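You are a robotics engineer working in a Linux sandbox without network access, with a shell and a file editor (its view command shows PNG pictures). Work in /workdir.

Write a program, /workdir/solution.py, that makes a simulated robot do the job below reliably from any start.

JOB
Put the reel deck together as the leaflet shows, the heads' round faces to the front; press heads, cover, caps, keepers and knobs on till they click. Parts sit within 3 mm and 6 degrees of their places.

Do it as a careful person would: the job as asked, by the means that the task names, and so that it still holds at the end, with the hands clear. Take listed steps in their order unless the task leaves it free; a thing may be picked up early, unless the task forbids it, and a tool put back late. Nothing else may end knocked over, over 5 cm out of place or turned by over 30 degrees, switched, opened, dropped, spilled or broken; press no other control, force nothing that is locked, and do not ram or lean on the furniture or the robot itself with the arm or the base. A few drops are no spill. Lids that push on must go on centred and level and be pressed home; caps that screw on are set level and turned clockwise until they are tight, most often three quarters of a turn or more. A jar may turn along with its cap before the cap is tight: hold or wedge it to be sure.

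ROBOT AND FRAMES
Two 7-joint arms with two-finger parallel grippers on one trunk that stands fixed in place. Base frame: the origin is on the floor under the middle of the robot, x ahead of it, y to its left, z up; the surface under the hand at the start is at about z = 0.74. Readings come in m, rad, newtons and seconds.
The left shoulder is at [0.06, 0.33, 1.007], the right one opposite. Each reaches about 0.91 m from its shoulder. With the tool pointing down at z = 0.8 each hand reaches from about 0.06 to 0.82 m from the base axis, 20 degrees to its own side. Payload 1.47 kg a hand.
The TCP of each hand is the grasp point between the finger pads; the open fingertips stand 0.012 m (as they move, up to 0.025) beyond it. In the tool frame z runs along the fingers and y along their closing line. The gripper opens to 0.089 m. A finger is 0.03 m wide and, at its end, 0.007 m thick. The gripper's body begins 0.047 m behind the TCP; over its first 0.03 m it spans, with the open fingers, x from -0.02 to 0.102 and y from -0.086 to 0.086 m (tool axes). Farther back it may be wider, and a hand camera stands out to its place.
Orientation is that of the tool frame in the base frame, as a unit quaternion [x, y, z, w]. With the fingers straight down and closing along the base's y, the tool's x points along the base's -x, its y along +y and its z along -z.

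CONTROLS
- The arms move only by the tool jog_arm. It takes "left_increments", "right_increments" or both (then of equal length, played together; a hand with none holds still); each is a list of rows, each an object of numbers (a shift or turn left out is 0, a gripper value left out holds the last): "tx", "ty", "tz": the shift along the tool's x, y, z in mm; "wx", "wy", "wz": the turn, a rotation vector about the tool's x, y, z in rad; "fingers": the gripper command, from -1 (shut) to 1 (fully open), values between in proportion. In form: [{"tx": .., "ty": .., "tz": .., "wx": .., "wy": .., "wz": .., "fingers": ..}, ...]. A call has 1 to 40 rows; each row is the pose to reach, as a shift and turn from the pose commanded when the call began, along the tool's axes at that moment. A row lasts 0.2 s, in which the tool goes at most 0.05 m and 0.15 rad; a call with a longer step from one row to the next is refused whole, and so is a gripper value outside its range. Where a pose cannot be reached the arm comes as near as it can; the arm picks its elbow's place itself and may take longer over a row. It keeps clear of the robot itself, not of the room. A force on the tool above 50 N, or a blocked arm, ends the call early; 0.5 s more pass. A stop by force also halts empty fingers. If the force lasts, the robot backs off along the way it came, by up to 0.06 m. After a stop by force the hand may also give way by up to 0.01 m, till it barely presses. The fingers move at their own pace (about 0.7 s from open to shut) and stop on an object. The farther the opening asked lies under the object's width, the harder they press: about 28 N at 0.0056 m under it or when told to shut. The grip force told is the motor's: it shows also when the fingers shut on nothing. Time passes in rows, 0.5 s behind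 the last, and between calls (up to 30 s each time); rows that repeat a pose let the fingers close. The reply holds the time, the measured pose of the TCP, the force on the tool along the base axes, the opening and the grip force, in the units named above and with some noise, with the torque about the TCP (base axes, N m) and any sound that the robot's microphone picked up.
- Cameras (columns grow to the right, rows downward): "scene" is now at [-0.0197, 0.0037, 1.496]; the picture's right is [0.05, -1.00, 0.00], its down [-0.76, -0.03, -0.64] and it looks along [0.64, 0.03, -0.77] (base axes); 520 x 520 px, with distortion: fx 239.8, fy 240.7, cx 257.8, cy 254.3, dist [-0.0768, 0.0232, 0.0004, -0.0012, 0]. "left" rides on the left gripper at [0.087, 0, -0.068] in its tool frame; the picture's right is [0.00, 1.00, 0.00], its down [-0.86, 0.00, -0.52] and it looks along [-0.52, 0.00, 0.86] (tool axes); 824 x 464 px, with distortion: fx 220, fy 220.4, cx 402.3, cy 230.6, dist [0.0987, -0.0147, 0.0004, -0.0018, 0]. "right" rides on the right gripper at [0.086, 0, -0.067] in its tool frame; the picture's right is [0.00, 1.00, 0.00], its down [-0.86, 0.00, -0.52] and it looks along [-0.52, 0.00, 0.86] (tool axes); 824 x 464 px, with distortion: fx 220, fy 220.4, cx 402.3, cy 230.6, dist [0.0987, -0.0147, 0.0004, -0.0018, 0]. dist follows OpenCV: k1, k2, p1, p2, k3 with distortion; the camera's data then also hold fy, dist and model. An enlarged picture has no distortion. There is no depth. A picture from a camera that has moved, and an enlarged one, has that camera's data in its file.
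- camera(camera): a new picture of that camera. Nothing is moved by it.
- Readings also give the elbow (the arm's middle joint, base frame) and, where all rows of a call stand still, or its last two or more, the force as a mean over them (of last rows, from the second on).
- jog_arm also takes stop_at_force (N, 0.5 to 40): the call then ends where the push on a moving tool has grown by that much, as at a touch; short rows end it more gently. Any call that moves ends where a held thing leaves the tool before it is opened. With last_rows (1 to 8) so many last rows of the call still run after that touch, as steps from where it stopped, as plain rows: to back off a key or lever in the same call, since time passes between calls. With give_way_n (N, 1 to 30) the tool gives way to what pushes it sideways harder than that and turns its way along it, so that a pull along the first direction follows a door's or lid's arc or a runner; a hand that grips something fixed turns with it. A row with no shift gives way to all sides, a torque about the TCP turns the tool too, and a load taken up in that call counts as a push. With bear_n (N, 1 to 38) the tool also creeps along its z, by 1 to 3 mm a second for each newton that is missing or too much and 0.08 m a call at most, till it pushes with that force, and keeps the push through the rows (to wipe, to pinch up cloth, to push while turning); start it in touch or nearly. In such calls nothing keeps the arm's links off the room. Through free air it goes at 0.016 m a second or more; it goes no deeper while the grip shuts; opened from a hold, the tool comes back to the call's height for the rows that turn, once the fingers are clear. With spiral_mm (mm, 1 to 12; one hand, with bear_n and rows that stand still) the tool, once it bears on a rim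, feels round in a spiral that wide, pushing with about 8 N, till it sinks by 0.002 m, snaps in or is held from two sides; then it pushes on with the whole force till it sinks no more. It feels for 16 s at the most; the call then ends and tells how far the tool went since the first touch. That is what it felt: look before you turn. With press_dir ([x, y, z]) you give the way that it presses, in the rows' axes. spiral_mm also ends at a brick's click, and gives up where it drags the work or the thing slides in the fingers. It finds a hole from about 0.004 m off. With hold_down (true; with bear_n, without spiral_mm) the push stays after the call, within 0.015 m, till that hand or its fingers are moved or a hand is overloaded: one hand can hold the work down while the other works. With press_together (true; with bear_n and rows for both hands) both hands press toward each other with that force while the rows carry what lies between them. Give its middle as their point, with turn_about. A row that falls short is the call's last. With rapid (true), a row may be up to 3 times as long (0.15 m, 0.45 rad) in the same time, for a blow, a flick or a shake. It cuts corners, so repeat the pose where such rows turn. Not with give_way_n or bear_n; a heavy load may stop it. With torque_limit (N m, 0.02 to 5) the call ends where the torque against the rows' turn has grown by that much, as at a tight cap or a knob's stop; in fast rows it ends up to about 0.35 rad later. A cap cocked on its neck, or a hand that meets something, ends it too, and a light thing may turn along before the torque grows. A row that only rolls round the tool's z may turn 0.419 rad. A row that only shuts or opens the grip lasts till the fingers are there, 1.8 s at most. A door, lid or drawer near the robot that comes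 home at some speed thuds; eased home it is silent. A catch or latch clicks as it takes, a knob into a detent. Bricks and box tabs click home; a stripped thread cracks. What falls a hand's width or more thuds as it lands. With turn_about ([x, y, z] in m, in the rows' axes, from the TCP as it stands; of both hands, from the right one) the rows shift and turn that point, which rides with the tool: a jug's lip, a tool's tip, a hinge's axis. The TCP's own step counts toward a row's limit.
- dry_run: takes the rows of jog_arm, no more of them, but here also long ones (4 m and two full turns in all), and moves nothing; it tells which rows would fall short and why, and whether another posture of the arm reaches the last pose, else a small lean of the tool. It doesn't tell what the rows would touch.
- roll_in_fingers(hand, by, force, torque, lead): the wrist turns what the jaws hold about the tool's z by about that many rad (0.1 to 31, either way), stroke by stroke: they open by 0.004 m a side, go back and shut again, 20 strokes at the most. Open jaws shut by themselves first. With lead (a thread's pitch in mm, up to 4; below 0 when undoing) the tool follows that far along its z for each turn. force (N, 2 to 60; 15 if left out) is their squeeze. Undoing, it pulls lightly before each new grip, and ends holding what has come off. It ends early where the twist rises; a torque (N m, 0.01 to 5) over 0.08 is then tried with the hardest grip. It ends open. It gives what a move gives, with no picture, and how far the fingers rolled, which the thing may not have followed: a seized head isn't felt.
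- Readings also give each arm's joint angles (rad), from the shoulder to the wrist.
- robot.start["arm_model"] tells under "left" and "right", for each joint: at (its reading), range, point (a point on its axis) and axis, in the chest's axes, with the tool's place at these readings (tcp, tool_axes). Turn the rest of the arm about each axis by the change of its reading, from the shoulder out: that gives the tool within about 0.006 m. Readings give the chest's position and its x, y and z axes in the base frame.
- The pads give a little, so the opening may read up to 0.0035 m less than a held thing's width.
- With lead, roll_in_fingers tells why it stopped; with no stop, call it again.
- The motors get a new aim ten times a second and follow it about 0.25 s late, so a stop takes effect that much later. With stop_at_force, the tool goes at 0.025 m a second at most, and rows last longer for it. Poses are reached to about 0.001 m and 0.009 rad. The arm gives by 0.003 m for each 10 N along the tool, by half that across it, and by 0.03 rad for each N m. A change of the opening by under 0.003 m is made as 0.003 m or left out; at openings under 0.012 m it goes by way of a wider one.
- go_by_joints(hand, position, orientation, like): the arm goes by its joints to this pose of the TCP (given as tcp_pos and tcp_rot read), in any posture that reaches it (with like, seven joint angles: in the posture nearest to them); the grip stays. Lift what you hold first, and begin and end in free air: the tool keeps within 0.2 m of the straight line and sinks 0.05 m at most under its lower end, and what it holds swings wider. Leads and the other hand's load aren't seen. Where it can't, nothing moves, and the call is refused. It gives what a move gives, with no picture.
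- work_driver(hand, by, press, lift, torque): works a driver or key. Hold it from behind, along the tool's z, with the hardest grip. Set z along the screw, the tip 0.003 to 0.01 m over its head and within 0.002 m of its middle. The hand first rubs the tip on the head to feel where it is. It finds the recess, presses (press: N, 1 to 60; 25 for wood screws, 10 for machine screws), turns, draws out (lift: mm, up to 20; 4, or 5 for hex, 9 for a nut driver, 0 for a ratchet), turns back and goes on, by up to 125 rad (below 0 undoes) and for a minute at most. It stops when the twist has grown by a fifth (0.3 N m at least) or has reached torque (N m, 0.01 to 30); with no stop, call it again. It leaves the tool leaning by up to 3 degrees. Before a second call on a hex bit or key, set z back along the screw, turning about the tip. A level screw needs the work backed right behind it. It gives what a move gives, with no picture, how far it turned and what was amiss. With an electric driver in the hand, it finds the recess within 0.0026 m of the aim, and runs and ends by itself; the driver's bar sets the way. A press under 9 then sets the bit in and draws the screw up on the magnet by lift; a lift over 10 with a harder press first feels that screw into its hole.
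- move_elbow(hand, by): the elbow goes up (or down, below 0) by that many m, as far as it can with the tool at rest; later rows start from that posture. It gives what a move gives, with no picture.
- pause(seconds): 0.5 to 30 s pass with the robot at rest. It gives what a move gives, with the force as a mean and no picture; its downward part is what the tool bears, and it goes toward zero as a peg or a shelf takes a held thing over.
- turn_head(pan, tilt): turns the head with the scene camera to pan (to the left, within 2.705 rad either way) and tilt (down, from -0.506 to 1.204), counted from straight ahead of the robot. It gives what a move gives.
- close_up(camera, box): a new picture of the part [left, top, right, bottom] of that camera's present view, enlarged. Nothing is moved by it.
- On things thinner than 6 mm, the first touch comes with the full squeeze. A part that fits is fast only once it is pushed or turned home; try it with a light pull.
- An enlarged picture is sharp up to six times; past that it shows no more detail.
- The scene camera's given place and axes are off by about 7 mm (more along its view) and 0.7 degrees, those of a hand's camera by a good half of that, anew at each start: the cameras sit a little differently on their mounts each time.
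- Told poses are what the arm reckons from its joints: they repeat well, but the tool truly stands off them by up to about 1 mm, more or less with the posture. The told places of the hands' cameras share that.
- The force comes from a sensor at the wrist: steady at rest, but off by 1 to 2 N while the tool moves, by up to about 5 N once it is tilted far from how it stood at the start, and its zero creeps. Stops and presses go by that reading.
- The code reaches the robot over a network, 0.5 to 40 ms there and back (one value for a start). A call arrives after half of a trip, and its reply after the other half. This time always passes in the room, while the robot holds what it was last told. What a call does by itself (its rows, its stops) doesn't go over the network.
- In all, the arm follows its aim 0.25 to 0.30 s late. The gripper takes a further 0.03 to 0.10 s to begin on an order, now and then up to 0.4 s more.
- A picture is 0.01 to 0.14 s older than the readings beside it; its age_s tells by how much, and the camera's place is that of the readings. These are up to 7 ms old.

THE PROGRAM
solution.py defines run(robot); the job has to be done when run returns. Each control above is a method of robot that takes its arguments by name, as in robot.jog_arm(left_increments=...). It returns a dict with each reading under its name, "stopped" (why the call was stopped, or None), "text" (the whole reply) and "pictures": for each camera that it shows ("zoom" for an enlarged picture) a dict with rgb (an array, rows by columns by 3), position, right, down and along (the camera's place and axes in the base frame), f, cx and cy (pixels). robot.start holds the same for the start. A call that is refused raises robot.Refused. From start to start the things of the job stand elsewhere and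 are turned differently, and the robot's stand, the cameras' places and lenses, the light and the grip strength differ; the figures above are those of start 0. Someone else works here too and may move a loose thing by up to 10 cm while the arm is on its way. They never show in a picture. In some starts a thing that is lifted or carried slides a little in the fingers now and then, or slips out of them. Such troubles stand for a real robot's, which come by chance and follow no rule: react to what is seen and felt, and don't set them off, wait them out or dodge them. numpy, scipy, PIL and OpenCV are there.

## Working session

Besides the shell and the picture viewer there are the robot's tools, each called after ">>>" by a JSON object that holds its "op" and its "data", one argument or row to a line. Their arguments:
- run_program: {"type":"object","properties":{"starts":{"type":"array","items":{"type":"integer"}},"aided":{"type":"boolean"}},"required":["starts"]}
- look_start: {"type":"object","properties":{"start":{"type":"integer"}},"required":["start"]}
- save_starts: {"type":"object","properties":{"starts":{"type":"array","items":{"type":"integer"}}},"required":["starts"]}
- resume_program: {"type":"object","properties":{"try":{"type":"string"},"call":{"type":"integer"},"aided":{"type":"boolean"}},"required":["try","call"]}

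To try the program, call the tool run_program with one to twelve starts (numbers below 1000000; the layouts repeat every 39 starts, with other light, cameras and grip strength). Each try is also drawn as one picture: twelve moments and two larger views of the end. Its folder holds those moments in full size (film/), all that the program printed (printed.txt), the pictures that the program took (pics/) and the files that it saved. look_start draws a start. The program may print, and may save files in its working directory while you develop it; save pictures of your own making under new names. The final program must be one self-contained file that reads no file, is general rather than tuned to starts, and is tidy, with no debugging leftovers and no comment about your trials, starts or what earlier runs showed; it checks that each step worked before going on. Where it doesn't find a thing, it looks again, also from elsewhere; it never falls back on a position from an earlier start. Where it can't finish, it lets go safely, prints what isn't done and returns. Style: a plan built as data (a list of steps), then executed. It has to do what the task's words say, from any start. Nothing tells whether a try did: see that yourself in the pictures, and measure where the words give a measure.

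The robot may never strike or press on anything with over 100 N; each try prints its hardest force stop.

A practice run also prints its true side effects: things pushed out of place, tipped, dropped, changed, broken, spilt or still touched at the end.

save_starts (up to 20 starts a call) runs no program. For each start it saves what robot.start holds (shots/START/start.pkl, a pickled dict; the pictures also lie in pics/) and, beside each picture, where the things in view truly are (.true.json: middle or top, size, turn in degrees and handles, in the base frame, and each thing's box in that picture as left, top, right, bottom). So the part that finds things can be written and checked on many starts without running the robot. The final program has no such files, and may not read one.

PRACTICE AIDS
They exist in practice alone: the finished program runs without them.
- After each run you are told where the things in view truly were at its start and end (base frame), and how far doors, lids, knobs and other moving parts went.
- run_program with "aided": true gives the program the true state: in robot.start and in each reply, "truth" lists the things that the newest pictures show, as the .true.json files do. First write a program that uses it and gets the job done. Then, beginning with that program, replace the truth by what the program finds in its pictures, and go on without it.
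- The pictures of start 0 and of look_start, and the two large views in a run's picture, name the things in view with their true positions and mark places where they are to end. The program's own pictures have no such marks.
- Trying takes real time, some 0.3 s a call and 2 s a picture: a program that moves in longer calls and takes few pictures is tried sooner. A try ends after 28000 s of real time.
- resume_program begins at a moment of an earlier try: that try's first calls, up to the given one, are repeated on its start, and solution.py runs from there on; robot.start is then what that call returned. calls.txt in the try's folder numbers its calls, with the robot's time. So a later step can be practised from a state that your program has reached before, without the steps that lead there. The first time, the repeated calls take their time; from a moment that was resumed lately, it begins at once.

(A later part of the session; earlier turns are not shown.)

View /workdir/v/a.png

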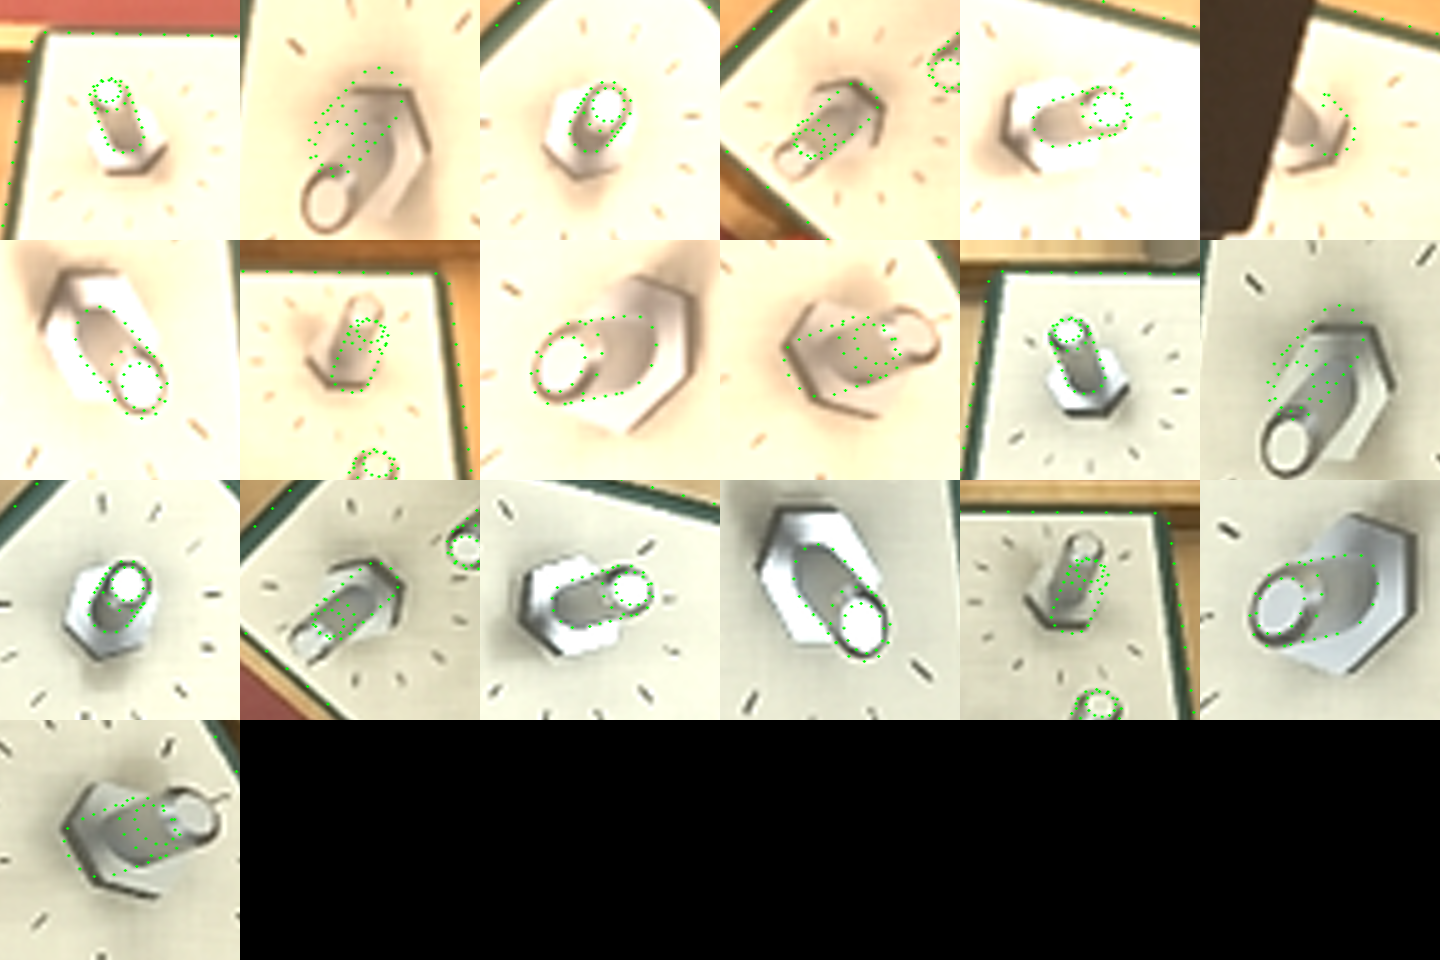

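```bash
cd /workdir && ls && wc -l src/*.py && cat build.sh
```

```text
__pycache__
ba.py
build.sh
cal0.pkl
cal1.pkl
cal10.pkl
cal2.pkl
cal3.pkl
dev
dig.py
ed.py
log.txt
m1.py
m2.py
m3.py
m4.py
m5.py
mont.py
off.py
pics
pp.py
rr.py
runs
seg.py
shots
solution.py
src
st.py
start0
t1.py
t10.py
t11.py
t12.py
t13.py
t14.py
t15.py
t16.py
t17.py
t18.py
t19.py
t2.py
t3.py
t4.py
t5.py
t6.py
t7.py
t8.py
t9.py
v
   92 src/00_head.py
  105 src/10_shapes.py
  194 src/20_fit.py
   89 src/30_parts.py
  266 src/40_arm.py
  304 src/50_bench.py
  152 src/60_plan.py
  424 src/70_work.py
 1626 total
#!/bin/bash
cd /workdir
if [ "$1" = final ]; then cat src/[0-9]*.py | grep -v '#D$' > solution.py; else cat src/[0-9]*.py dev/dbg.py > solution.py; fi
python -m py_compile solution.py && wc -l solution.py
```

```bash
cd /workdir && cat src/00_head.py src/10_shapes.py src/20_fit.py
```

```text
"""Puts the reel deck together. Lengths are in mm, angles in degrees, poses are 4 x 4 matrices."""
from collections import namedtuple
from contextlib import suppress
from functools import cache, cached_property, partial
from itertools import product

import cv2
import numpy as np
from scipy.optimize import linear_sum_assignment
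from scipy.spatial.transform import Rotation

UP = np.array([0., 0., 1.])


# ---------------------------------------------------------------- poses

def unit(v):
    return v / np.maximum(np.linalg.norm(v, axis=-1, keepdims=True), 1e-12)


def shift(x=0., y=0., z=0.):
    T = np.eye(4)
    T[:3, 3] = x, y, z
    return T


def turn(x=0., y=0., z=0.):
    """The turn by a rotation vector."""
    T = np.eye(4)
    T[:3, :3] = cv2.Rodrigues(np.radians([x, y, z]))[0]
    return T


def placed(T, point):
    """The pose with the axes of T at another point."""
    T = T.copy()
    T[:3, 3] = point
    return T


def moved(T, x):
    """T after a shift x[:3] and a turn x[3:] about its origin, both along the outer axes."""
    return placed(turn(*x[3:6]) @ T, T[:3, 3] + x[:3])


def inv(T):
    return np.linalg.inv(T)


def apply(T, points):
    return np.asarray(points) @ T[:3, :3].T + T[:3, 3]


def turn_of(T):
    return np.degrees(Rotation.from_matrix(T[:3, :3]).as_rotvec())


def apart(A, B):
    """The distance and the angle between two poses."""
    return np.linalg.norm(A[:3, 3] - B[:3, 3]), np.linalg.norm(turn_of(B @ inv(A)))


def between(A, B, count):
    """Evenly spaced poses from after A up to B."""
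    x = np.r_[B[:3, 3] - A[:3, 3], turn_of(B @ inv(A))]
    return [moved(A, x * k / count) for k in range(1, count + 1)]


def around(point, radius):
    return np.asarray(point) + radius * np.r_[np.eye(3), -np.eye(3)]


def ring(radius, count):
    return [(radius * np.cos(a), radius * np.sin(a)) for a in np.arange(count) * 2 * np.pi / count]


def angle(a, b):
    return np.degrees(np.arccos(np.clip(unit(a) @ unit(b), -1, 1)))


def swing(a, b):
    """The shortest turn that takes direction a to direction b."""
    return turn(*unit(np.cross(a, b) + 1e-9 * np.cross(a, [0.6, 0.8, 0.1])) * angle(a, b))


def heading(v):
    return np.degrees(np.arctan2(v[1], v[0]))


def tool(yaw, tilt=0., roll=0.):
    """Fingers down, the camera on the side that yaw points to; tilt raises the camera."""
    return turn(z=yaw) @ turn(x=180) @ turn(y=tilt) @ turn(x=roll)


# ---------------------------------------------------------------- shapes

class Shape:
    """Sample points on the edges and faces of a thing, and the convex pieces that it is made of."""
    SIDES = 18

    def __init__(self, *solids):
        edges, faces, pieces = ([item for solid in solids for item in solid[k]] for k in range(3))
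        self.point, self.tangent, self.left, self.right, self.smooth = map(np.array, zip(*edges))
        self.spot, self.normal, self.paint = map(np.array, zip(*faces))
        self.planes = np.array([p + p[:1] * (self.SIDES + 2 - len(p)) for p in pieces])
        self.skin = np.r_[self.point, self.spot]
        self.solids = [np.array([edge[0] for edge in solid[0]]) for solid in solids]
        self.middle = (self.point.min(0) + self.point.max(0)) / 2
        self.radius = np.linalg.norm(self.point - self.middle, axis=1).max()

    def hides(self, points, eye, margin=-0.15):
        """Which points the shape hides from an eye."""
        hidden = np.linalg.norm(np.cross(unit(points - eye), self.middle - eye), axis=1) < self.radius + 2
        n, d = self.planes[..., :3], self.planes[..., 3] + margin
        gap = (d[..., None] - n @ points[hidden].T).astype(np.float32)
        rate = gap - (d - n @ eye)[..., None].astype(np.float32)
        t = gap / np.where(np.abs(rate) < 1e-6, 1e-6, rate)
        enter = np.where(rate <= -1e-6, t, 0).max(1)
        leave = np.where(rate > -1e-6, t, 1).min(1)
        hidden[hidden] = (np.maximum(enter, 0) < np.minimum(leave, 1)).any(0)
        return hidden

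    def seen_edges(self, eye):
        ray = unit(eye - self.point)
        a, b = (ray * self.left).sum(1), (ray * self.right).sum(1)
        index = np.flatnonzero(np.where(self.smooth, (a > 0) != (b > 0), np.maximum(a, b) > 0.03))
        return index[~self.hides(self.point[index], eye)]

    def seen_faces(self, eye):
        index = np.flatnonzero((unit(eye - self.spot) * self.normal).sum(1) > 0.25)
        return index[~self.hides(self.spot[index], eye)]


def spread(length, step):
    n = max(1, int(np.ceil(length / step)))
    return (np.arange(n) + 0.5) / n


def turned(profile, paints, at=(0, 0)):
    """A round solid. The profile (radius, z) runs from the bottom's middle round the outside to the top's."""
    edges, faces, pieces = [], [], []
    origin, profile = np.array([*at, 0.]), np.array(profile, float)
    paints = (paints.split() * len(profile))[:len(profile) - 1]

    def around(n, phase=0.):
        return [np.array([np.cos(a), np.sin(a), 0]) for a in (np.arange(n) + phase) * 2 * np.pi / n]

    normals = unit(np.diff(profile, axis=0)[:, ::-1] * [1, -1])
    for i, (a, b, (out, up)) in enumerate(zip(profile, profile[1:], normals)):
        length = np.linalg.norm(b - a)
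        if i and a[0] > 0:
            smooth = normals[i - 1] @ normals[i] > 0.85 and paints[i - 1] == paints[i]
            edges += [(origin + a[0] * e + a[1] * UP, np.cross(UP, e), normals[i - 1, 0] * e + normals[i - 1, 1] * UP,
                       out * e + up * UP, smooth) for e in around(int(np.clip(3 * a[0], 12, 72)))]
        if length > 1.6:
            for t in spread(length, max(3.5, a[0] / 5, b[0] / 5)):
                r, z = a + t * (b - a)
                faces += [(origin + r * e + z * UP, out * e + up * UP, paints[i])
                          for e in around(int(np.clip(1.6 * r, 6, 30)), t)]
        if b[1] > a[1]:
            pieces.append([[*(out * e + up * UP), (out * e + up * UP) @ origin + 0.985 * out * a[0] + up * a[1]]
                           for e in around(Shape.SIDES)] + [[0, 0, 1, b[1] + 0.1], [0, 0, -1, 0.1 - a[1]]])
        if b[1] > a[1] + 1.6:
            for t in spread(length, 2.5):
                r, z = a + t * (b - a)
                edges += [(origin + r * e + z * UP, out * UP - up * e, out * f + up * UP, out * g + up * UP, True)
                          for e, f, g in zip(around(36), around(36, -0.5), around(36, 0.5))]
    return edges, faces, pieces


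def prism(corners, low, high, paint, step=2.5):
    """A solid on a convex outline that runs anticlockwise; without height, a mark on a top."""
    edges, faces = [], []
    corners = np.c_[corners, np.zeros(len(corners))]
    sides = np.roll(corners, -1, 0) - corners
    outs = unit(np.cross(sides, UP))
    for i, (a, side, out) in enumerate(zip(corners, sides, outs)):
        length = np.linalg.norm(side)
        for t in spread(length, step):
            edges.append((a + t * side + high * UP, side / length, UP, out if high > low else UP, False))
            if high > low:
                edges.append((a + t * side + low * UP, side / length, -UP, out, False))
        if high > low:
            edges += [(a + (low + t * (high - low)) * UP, UP, outs[i - 1], out, outs[i - 1] @ out > 0.6)
                      for t in spread(high - low, step)]
            faces += [(a + s * side + (low + t * (high - low)) * UP, out, paint)
                      for s in spread(length, 1.5 * step) for t in spread(high - low, 1.5 * step)]
    first, size, reach = corners.min(0), np.ptp(corners, axis=0), (outs * corners).sum(1)
    grid = [first + size * [s, t, 0] for s in spread(size[0], 1.5 * step) for t in spread(size[1], 1.5 * step)]
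    for z, out in [(high, UP), (low, -UP)][:2 if high > low else 1]:
        faces += [(p + z * UP, out, paint) for p in grid if (outs @ p < reach - 0.5).all()]
    planes = np.c_[outs, reach].tolist() + [[0, 0, 1, high + 0.1], [0, 0, -1, 0.1 - low]]
    return edges, faces, [planes] if high > low else []


def oblong(length, width, at=(0, 0)):
    return np.array([(-1, -1), (1, -1), (1, 1), (-1, 1)]) * [length / 2, width / 2] + at


# ---------------------------------------------------------------- pictures and fitting

# Relative to the deck's plate: log(red / green), log(blue / green), their spreads, least and most brightness.
PAINTS = {
    'white': (0.03, 0.05, 0.15, 0.15, 0.48, 9), 'black': (0.08, 0, 0.4, 0.35, -9, 0.44),
    'metal': (0.02, 0.06, 0.18, 0.17, 0.36, 9), 'brass': (0.14, -0.65, 0.27, 0.42, 0.3, 9),
    'orange': (0.62, -0.68, 0.24, 0.38, 0.25, 9), 'red': (0.88, 0, 0.26, 0.25, 0.3, 9),
    'blue': (-0.35, 0.5, 0.3, 0.3, 0.15, 9), 'green': (-0.3, 0, 0.17, 0.2, 0.1, 0.75),
    'mat': (0.5, 0.02, 0.17, 0.14, 0.2, 9), 'wood': (0.17, -0.28, 0.13, 0.17, 0.35, 9),
    'hub': (0.05, 0, 0.3, 0.35, -9, 0.62), 'any': (0, 0, 9, 9, -9, 9)}
TURNS = 8


class Picture:
    """A picture without distortion, the pose of its camera, and the colour that the deck's plate has in it."""

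    def __init__(self, rgb, f, centre, pose, white=(200., 200., 200.)):
        self.rgb, self.f, self.centre, self.pose, self.white = rgb, f, np.array(centre), pose, np.float32(white)
        self.tone = cv2.GaussianBlur(np.log(rgb.astype(np.float32) + 16), (0, 0), 0.9)
        self.own, self.hidden_by, self.shrunk = [], [], {}

    def scale(self, point):
        """Pixels to the mm at a point."""
        return self.f / apply(inv(self.pose), point)[2]

    def coarse(self, point, grain):
        """The picture with pixels no finer than `grain` mm at a point."""
        k = min(1., 1.2 ** -round(np.log(grain * self.scale(point)) / np.log(1.2)))
        if k not in self.shrunk:
            rgb = cv2.resize(self.rgb, None, fx=k, fy=k, interpolation=cv2.INTER_AREA)
            self.shrunk[k] = Picture(rgb, k * self.f, k * (self.centre + 0.5) - 0.5, self.pose, self.white)
        self.shrunk[k].pose, self.shrunk[k].hidden_by = self.pose, self.hidden_by
        return self.shrunk[k]

    @cached_property
    def layers(self):
        """Maps from 0 to 1: an edge is near (one for each way that it runs), then each paint shows."""
        gx, gy = (cv2.Sobel(self.tone, -1, *order) / 8 for order in ((1, 0), (0, 1)))
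        slopes = [np.linalg.norm(gx * np.cos(a) + gy * np.sin(a), axis=2) for a in np.arange(TURNS) * np.pi / TURNS]
        layers = []
        for k, slope in enumerate(slopes):
            clear = np.maximum(slope - 1.2 * slopes[k - TURNS // 2] - 0.012, 0)
            layers.append(cv2.GaussianBlur(clear / (clear + 0.03), (0, 0), 0.7))
        colour = self.rgb.astype(np.float32) / self.white
        red, green, blue = np.log(colour + 0.04).transpose(2, 0, 1)
        light, glare = colour.max(2), self.rgb[..., 1] > 249
        for name, (a, b, da, db, dark, bright) in PAINTS.items():
            hue = np.exp(-0.5 * (((red - green - a) / da) ** 2 + ((blue - green - b) / db) ** 2) ** 2)
            layers.append(hue * np.clip(0.5 + 7 * np.minimum(light - dark, bright - light), 0, 1))
            layers[-1][glare] = 0.85 * (name in ('white', 'metal', 'brass'))
        return np.array(layers, np.float32)

    def paint(self, name):
        return self.layers[TURNS + list(PAINTS).index(name)]

    def paints(self, names):
        return np.max([self.paint(name) for name in names], axis=0)

    @staticmethod
    def at(image, pixels):
        u, v = np.clip(np.rint(pixels), 0, np.array(image.shape[1::-1]) - 1).astype(int).T
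        return image[v, u]

    def read(self, image, points):
        return self.at(image, self.project(points))

    def pixels(self, local):
        return local[..., :2] / np.maximum(local[..., 2:], 1) * self.f + self.centre

    def project(self, points):
        return self.pixels(apply(inv(self.pose), points))

    def on_level(self, pixels, z):
        ray = np.c_[(np.reshape(pixels, (-1, 2)) - self.centre) / self.f, np.ones(np.size(pixels) // 2)] @ self.pose[:3, :3].T
        return self.pose[:3, 3] + ray * ((z - self.pose[2, 3]) / ray[:, 2:])

    def shows(self, points, border=3):
        """Which points of the room lie in the picture and behind nothing that is known."""
        uv = self.project(points)
        seen = ((uv > border) & (uv < np.array(self.rgb.shape[1::-1]) - border)).all(1)
        for shape, pose in self.hidden_by:
            back = inv(pose)
            seen[seen] = ~shape.hides(apply(back, points[seen]), apply(back, self.pose[:3, 3]), 0.6)
        return seen

    def behind(self, others, point, radius):
        """Notes which of the (shape, pose) pairs may hide something within a radius of a point."""
        ray = unit(point - self.pose[:3, 3])
        self.hidden_by = self.own + [
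            (shape, pose) for shape, pose in others
            if np.linalg.norm(np.cross(ray, apply(pose, shape.middle) - point)) < shape.radius + radius]
        return self

    def outline(self, shape, pose):
        """The edge samples in view: their numbers, pixels and normals."""
        index = shape.seen_edges(apply(inv(pose), self.pose[:3, 3]))
        index = index[self.shows(apply(pose, shape.point[index]))]
        uv = self.project(apply(pose, shape.point[index]))
        along = self.project(apply(pose, shape.point[index] + 0.1 * shape.tangent[index])) - uv
        return index, uv, unit(along)[:, ::-1] * [1, -1]

    def nearest_edges(self, uv, normal, reach):
        """How far along its normal each sample finds a clear edge, and how clear that is (0 to 1)."""
        steps = np.arange(-np.ceil(reach) - 2, np.ceil(reach) + 3)
        line = uv[:, None] + steps[:, None] * normal[:, None]
        side = normal[:, None, ::-1] * [1, -1]
        rows = [cv2.remap(self.tone, (line + k * side).astype(np.float32), None, cv2.INTER_LINEAR,
                          borderMode=cv2.BORDER_REPLICATE) for k in (-1.5, 0, 1.5)]
        profile = sum(rows) / 3
        slope = np.linalg.norm(profile[:, 2:] - profile[:, :-2], axis=2) / 2
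        skew = np.linalg.norm(rows[2] - rows[0], axis=2)[:, 2:-2] / 3
        a, b, c = slope[:, :-2], slope[:, 1:-1], slope[:, 2:]
        offset = steps[2:-2] + (a - c) / np.minimum(2 * (a - 2 * b + c), -1e-6)
        clear = np.where((b >= a) & (b > c), np.maximum(b - 1.5 * skew - 0.012, 0), 0)
        clear /= clear + 0.04
        best = np.arange(len(uv)), (clear * np.exp(-(offset / reach) ** 2)).argmax(1)
        return np.clip(offset[best], -reach - 1, reach + 1), clear[best]

    def match(self, shape, pose, offsets=np.zeros((1, 3)), samples=70):
        """How well (0 to 1) edges and paints agree with a shape at a pose, for each offset of that pose."""
        edges, _, normal = self.outline(shape, pose)
        faces = shape.seen_faces(apply(inv(pose), self.pose[:3, 3]))
        faces = faces[self.shows(apply(pose, shape.spot[faces]))]
        if len(edges) < 10 or len(faces) < 5:
            return np.zeros(len(offsets))
        ways = np.rint(np.arctan2(normal[:, 1], normal[:, 0]) * TURNS / np.pi).astype(int) % TURNS
        ray, out = unit(pose[:3, 3] - self.pose[:3, 3]), shape.normal[faces] @ pose[:3, :3].T
        mirrors_ground = (shape.paint[faces] == 'metal') & (ray[2] - 2 * (out @ ray) * out[:, 2] < 0)
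        paints = TURNS + np.array([list(PAINTS).index(p) for p in np.where(mirrors_ground, 'any', shape.paint[faces])])
        back, score = inv(self.pose), 1
        offsets = (offsets @ back[:3, :3].T).astype(np.float32)
        for points, layer, power in ((shape.point[edges], ways, 0), (shape.spot[faces], paints, -0.5)):
            keep = np.linspace(0, len(points) - 1, min(samples, len(points))).astype(int)
            local, layer = apply(back @ pose, points[keep]).astype(np.float32), layer[keep]
            uv = np.clip(self.pixels(local + offsets[:, None]) + 0.5, 0, np.array(self.rgb.shape[1::-1]) - 1).astype(int)
            weight = np.bincount(layer)[layer] ** float(power) * np.where(layer == len(self.layers) - 1, 1e-6, 1)
            score = score * (self.layers[layer, uv[..., 1], uv[..., 0]] @ weight / weight.sum())
        return np.sqrt(score)


def search(picture, shape, poses, offsets, keep=1):
    """The best of all poses at all offsets, as (score, pose)."""
    scores = np.array([picture.match(shape, pose, offsets) for pose in poses])
    return [(scores[k].max(), shift(*offsets[scores[k].argmax()]) @ poses[k]) for k in np.argsort(-scores.max(1))[:keep]]


def grid(reach, step):
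    """Level offsets within a reach."""
    x, y = np.meshgrid(*[np.arange(-(reach // step), reach // step + 1) * step] * 2)
    return np.c_[x.ravel(), y.ravel(), 0 * x.ravel()][np.hypot(x, y).ravel() <= reach]


def fit(scene, sigma, reaches):
    """The parameters that lay the shapes' edges on the pictures' edges, and the share of edges found.

    scene(x) lists (picture, camera pose, shape, pose); sigma is the expected size of each parameter."""
    sigma = np.array(sigma, float)
    x, support = np.zeros(len(sigma)), 0.
    for reach in reaches:
        matches, weight = [], []
        for picture, camera, shape, pose in scene(x):
            picture.pose = camera
            index, uv, normal = picture.outline(shape, pose)
            scale = picture.f / np.linalg.norm(pose[:3, 3] - camera[:3, 3])
            offset, clear = picture.nearest_edges(uv, normal, max(1.5, reach * scale)) if len(uv) else ([], [])
            matches.append((index, uv + np.reshape(offset, (-1, 1)) * normal, normal / scale))
            weight.append(clear)
        weight = np.concatenate(weight)
        if len(weight) < 12:
            return x, 0.

        def misses(x):
            return np.concatenate([
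                ((picture.pixels(apply(inv(camera) @ pose, shape.point[index])) - goal) * normal).sum(1)
                for (picture, camera, shape, pose), (index, goal, normal) in zip(scene(x), matches)])

        miss = misses(x)
        J = np.array([(misses(x + 0.01 * e) - miss) / 0.01 for e in np.eye(len(x))]).T
        step = np.zeros(len(x))
        for width in (0.7 * reach, 0.4 * reach, 0.3 * reach, 0.3 * reach):
            w = weight / (1 + ((miss + J @ step) / width) ** 2) ** 2 / (3 * width) ** 2
            step = -np.linalg.solve(J.T @ (w[:, None] * J) + np.diag(sigma ** -2), J.T @ (w * miss) + x / sigma ** 2)
        x = x + step
        support = np.mean(weight * np.exp(-((miss + J @ step) / reach) ** 2))
    for picture, camera, _, _ in scene(x):
        picture.pose = camera
    return x, support


def fit_pose(pictures, shape, pose, reaches=(1.5, 1, 0.6, 0.4, 0.4), sigma=(8, 8, 8, 20, 20, 20)):
    x, support = fit(lambda x: [(p, p.pose, shape, moved(pose, x)) for p in pictures], sigma, reaches)
    return moved(pose, x), support
```

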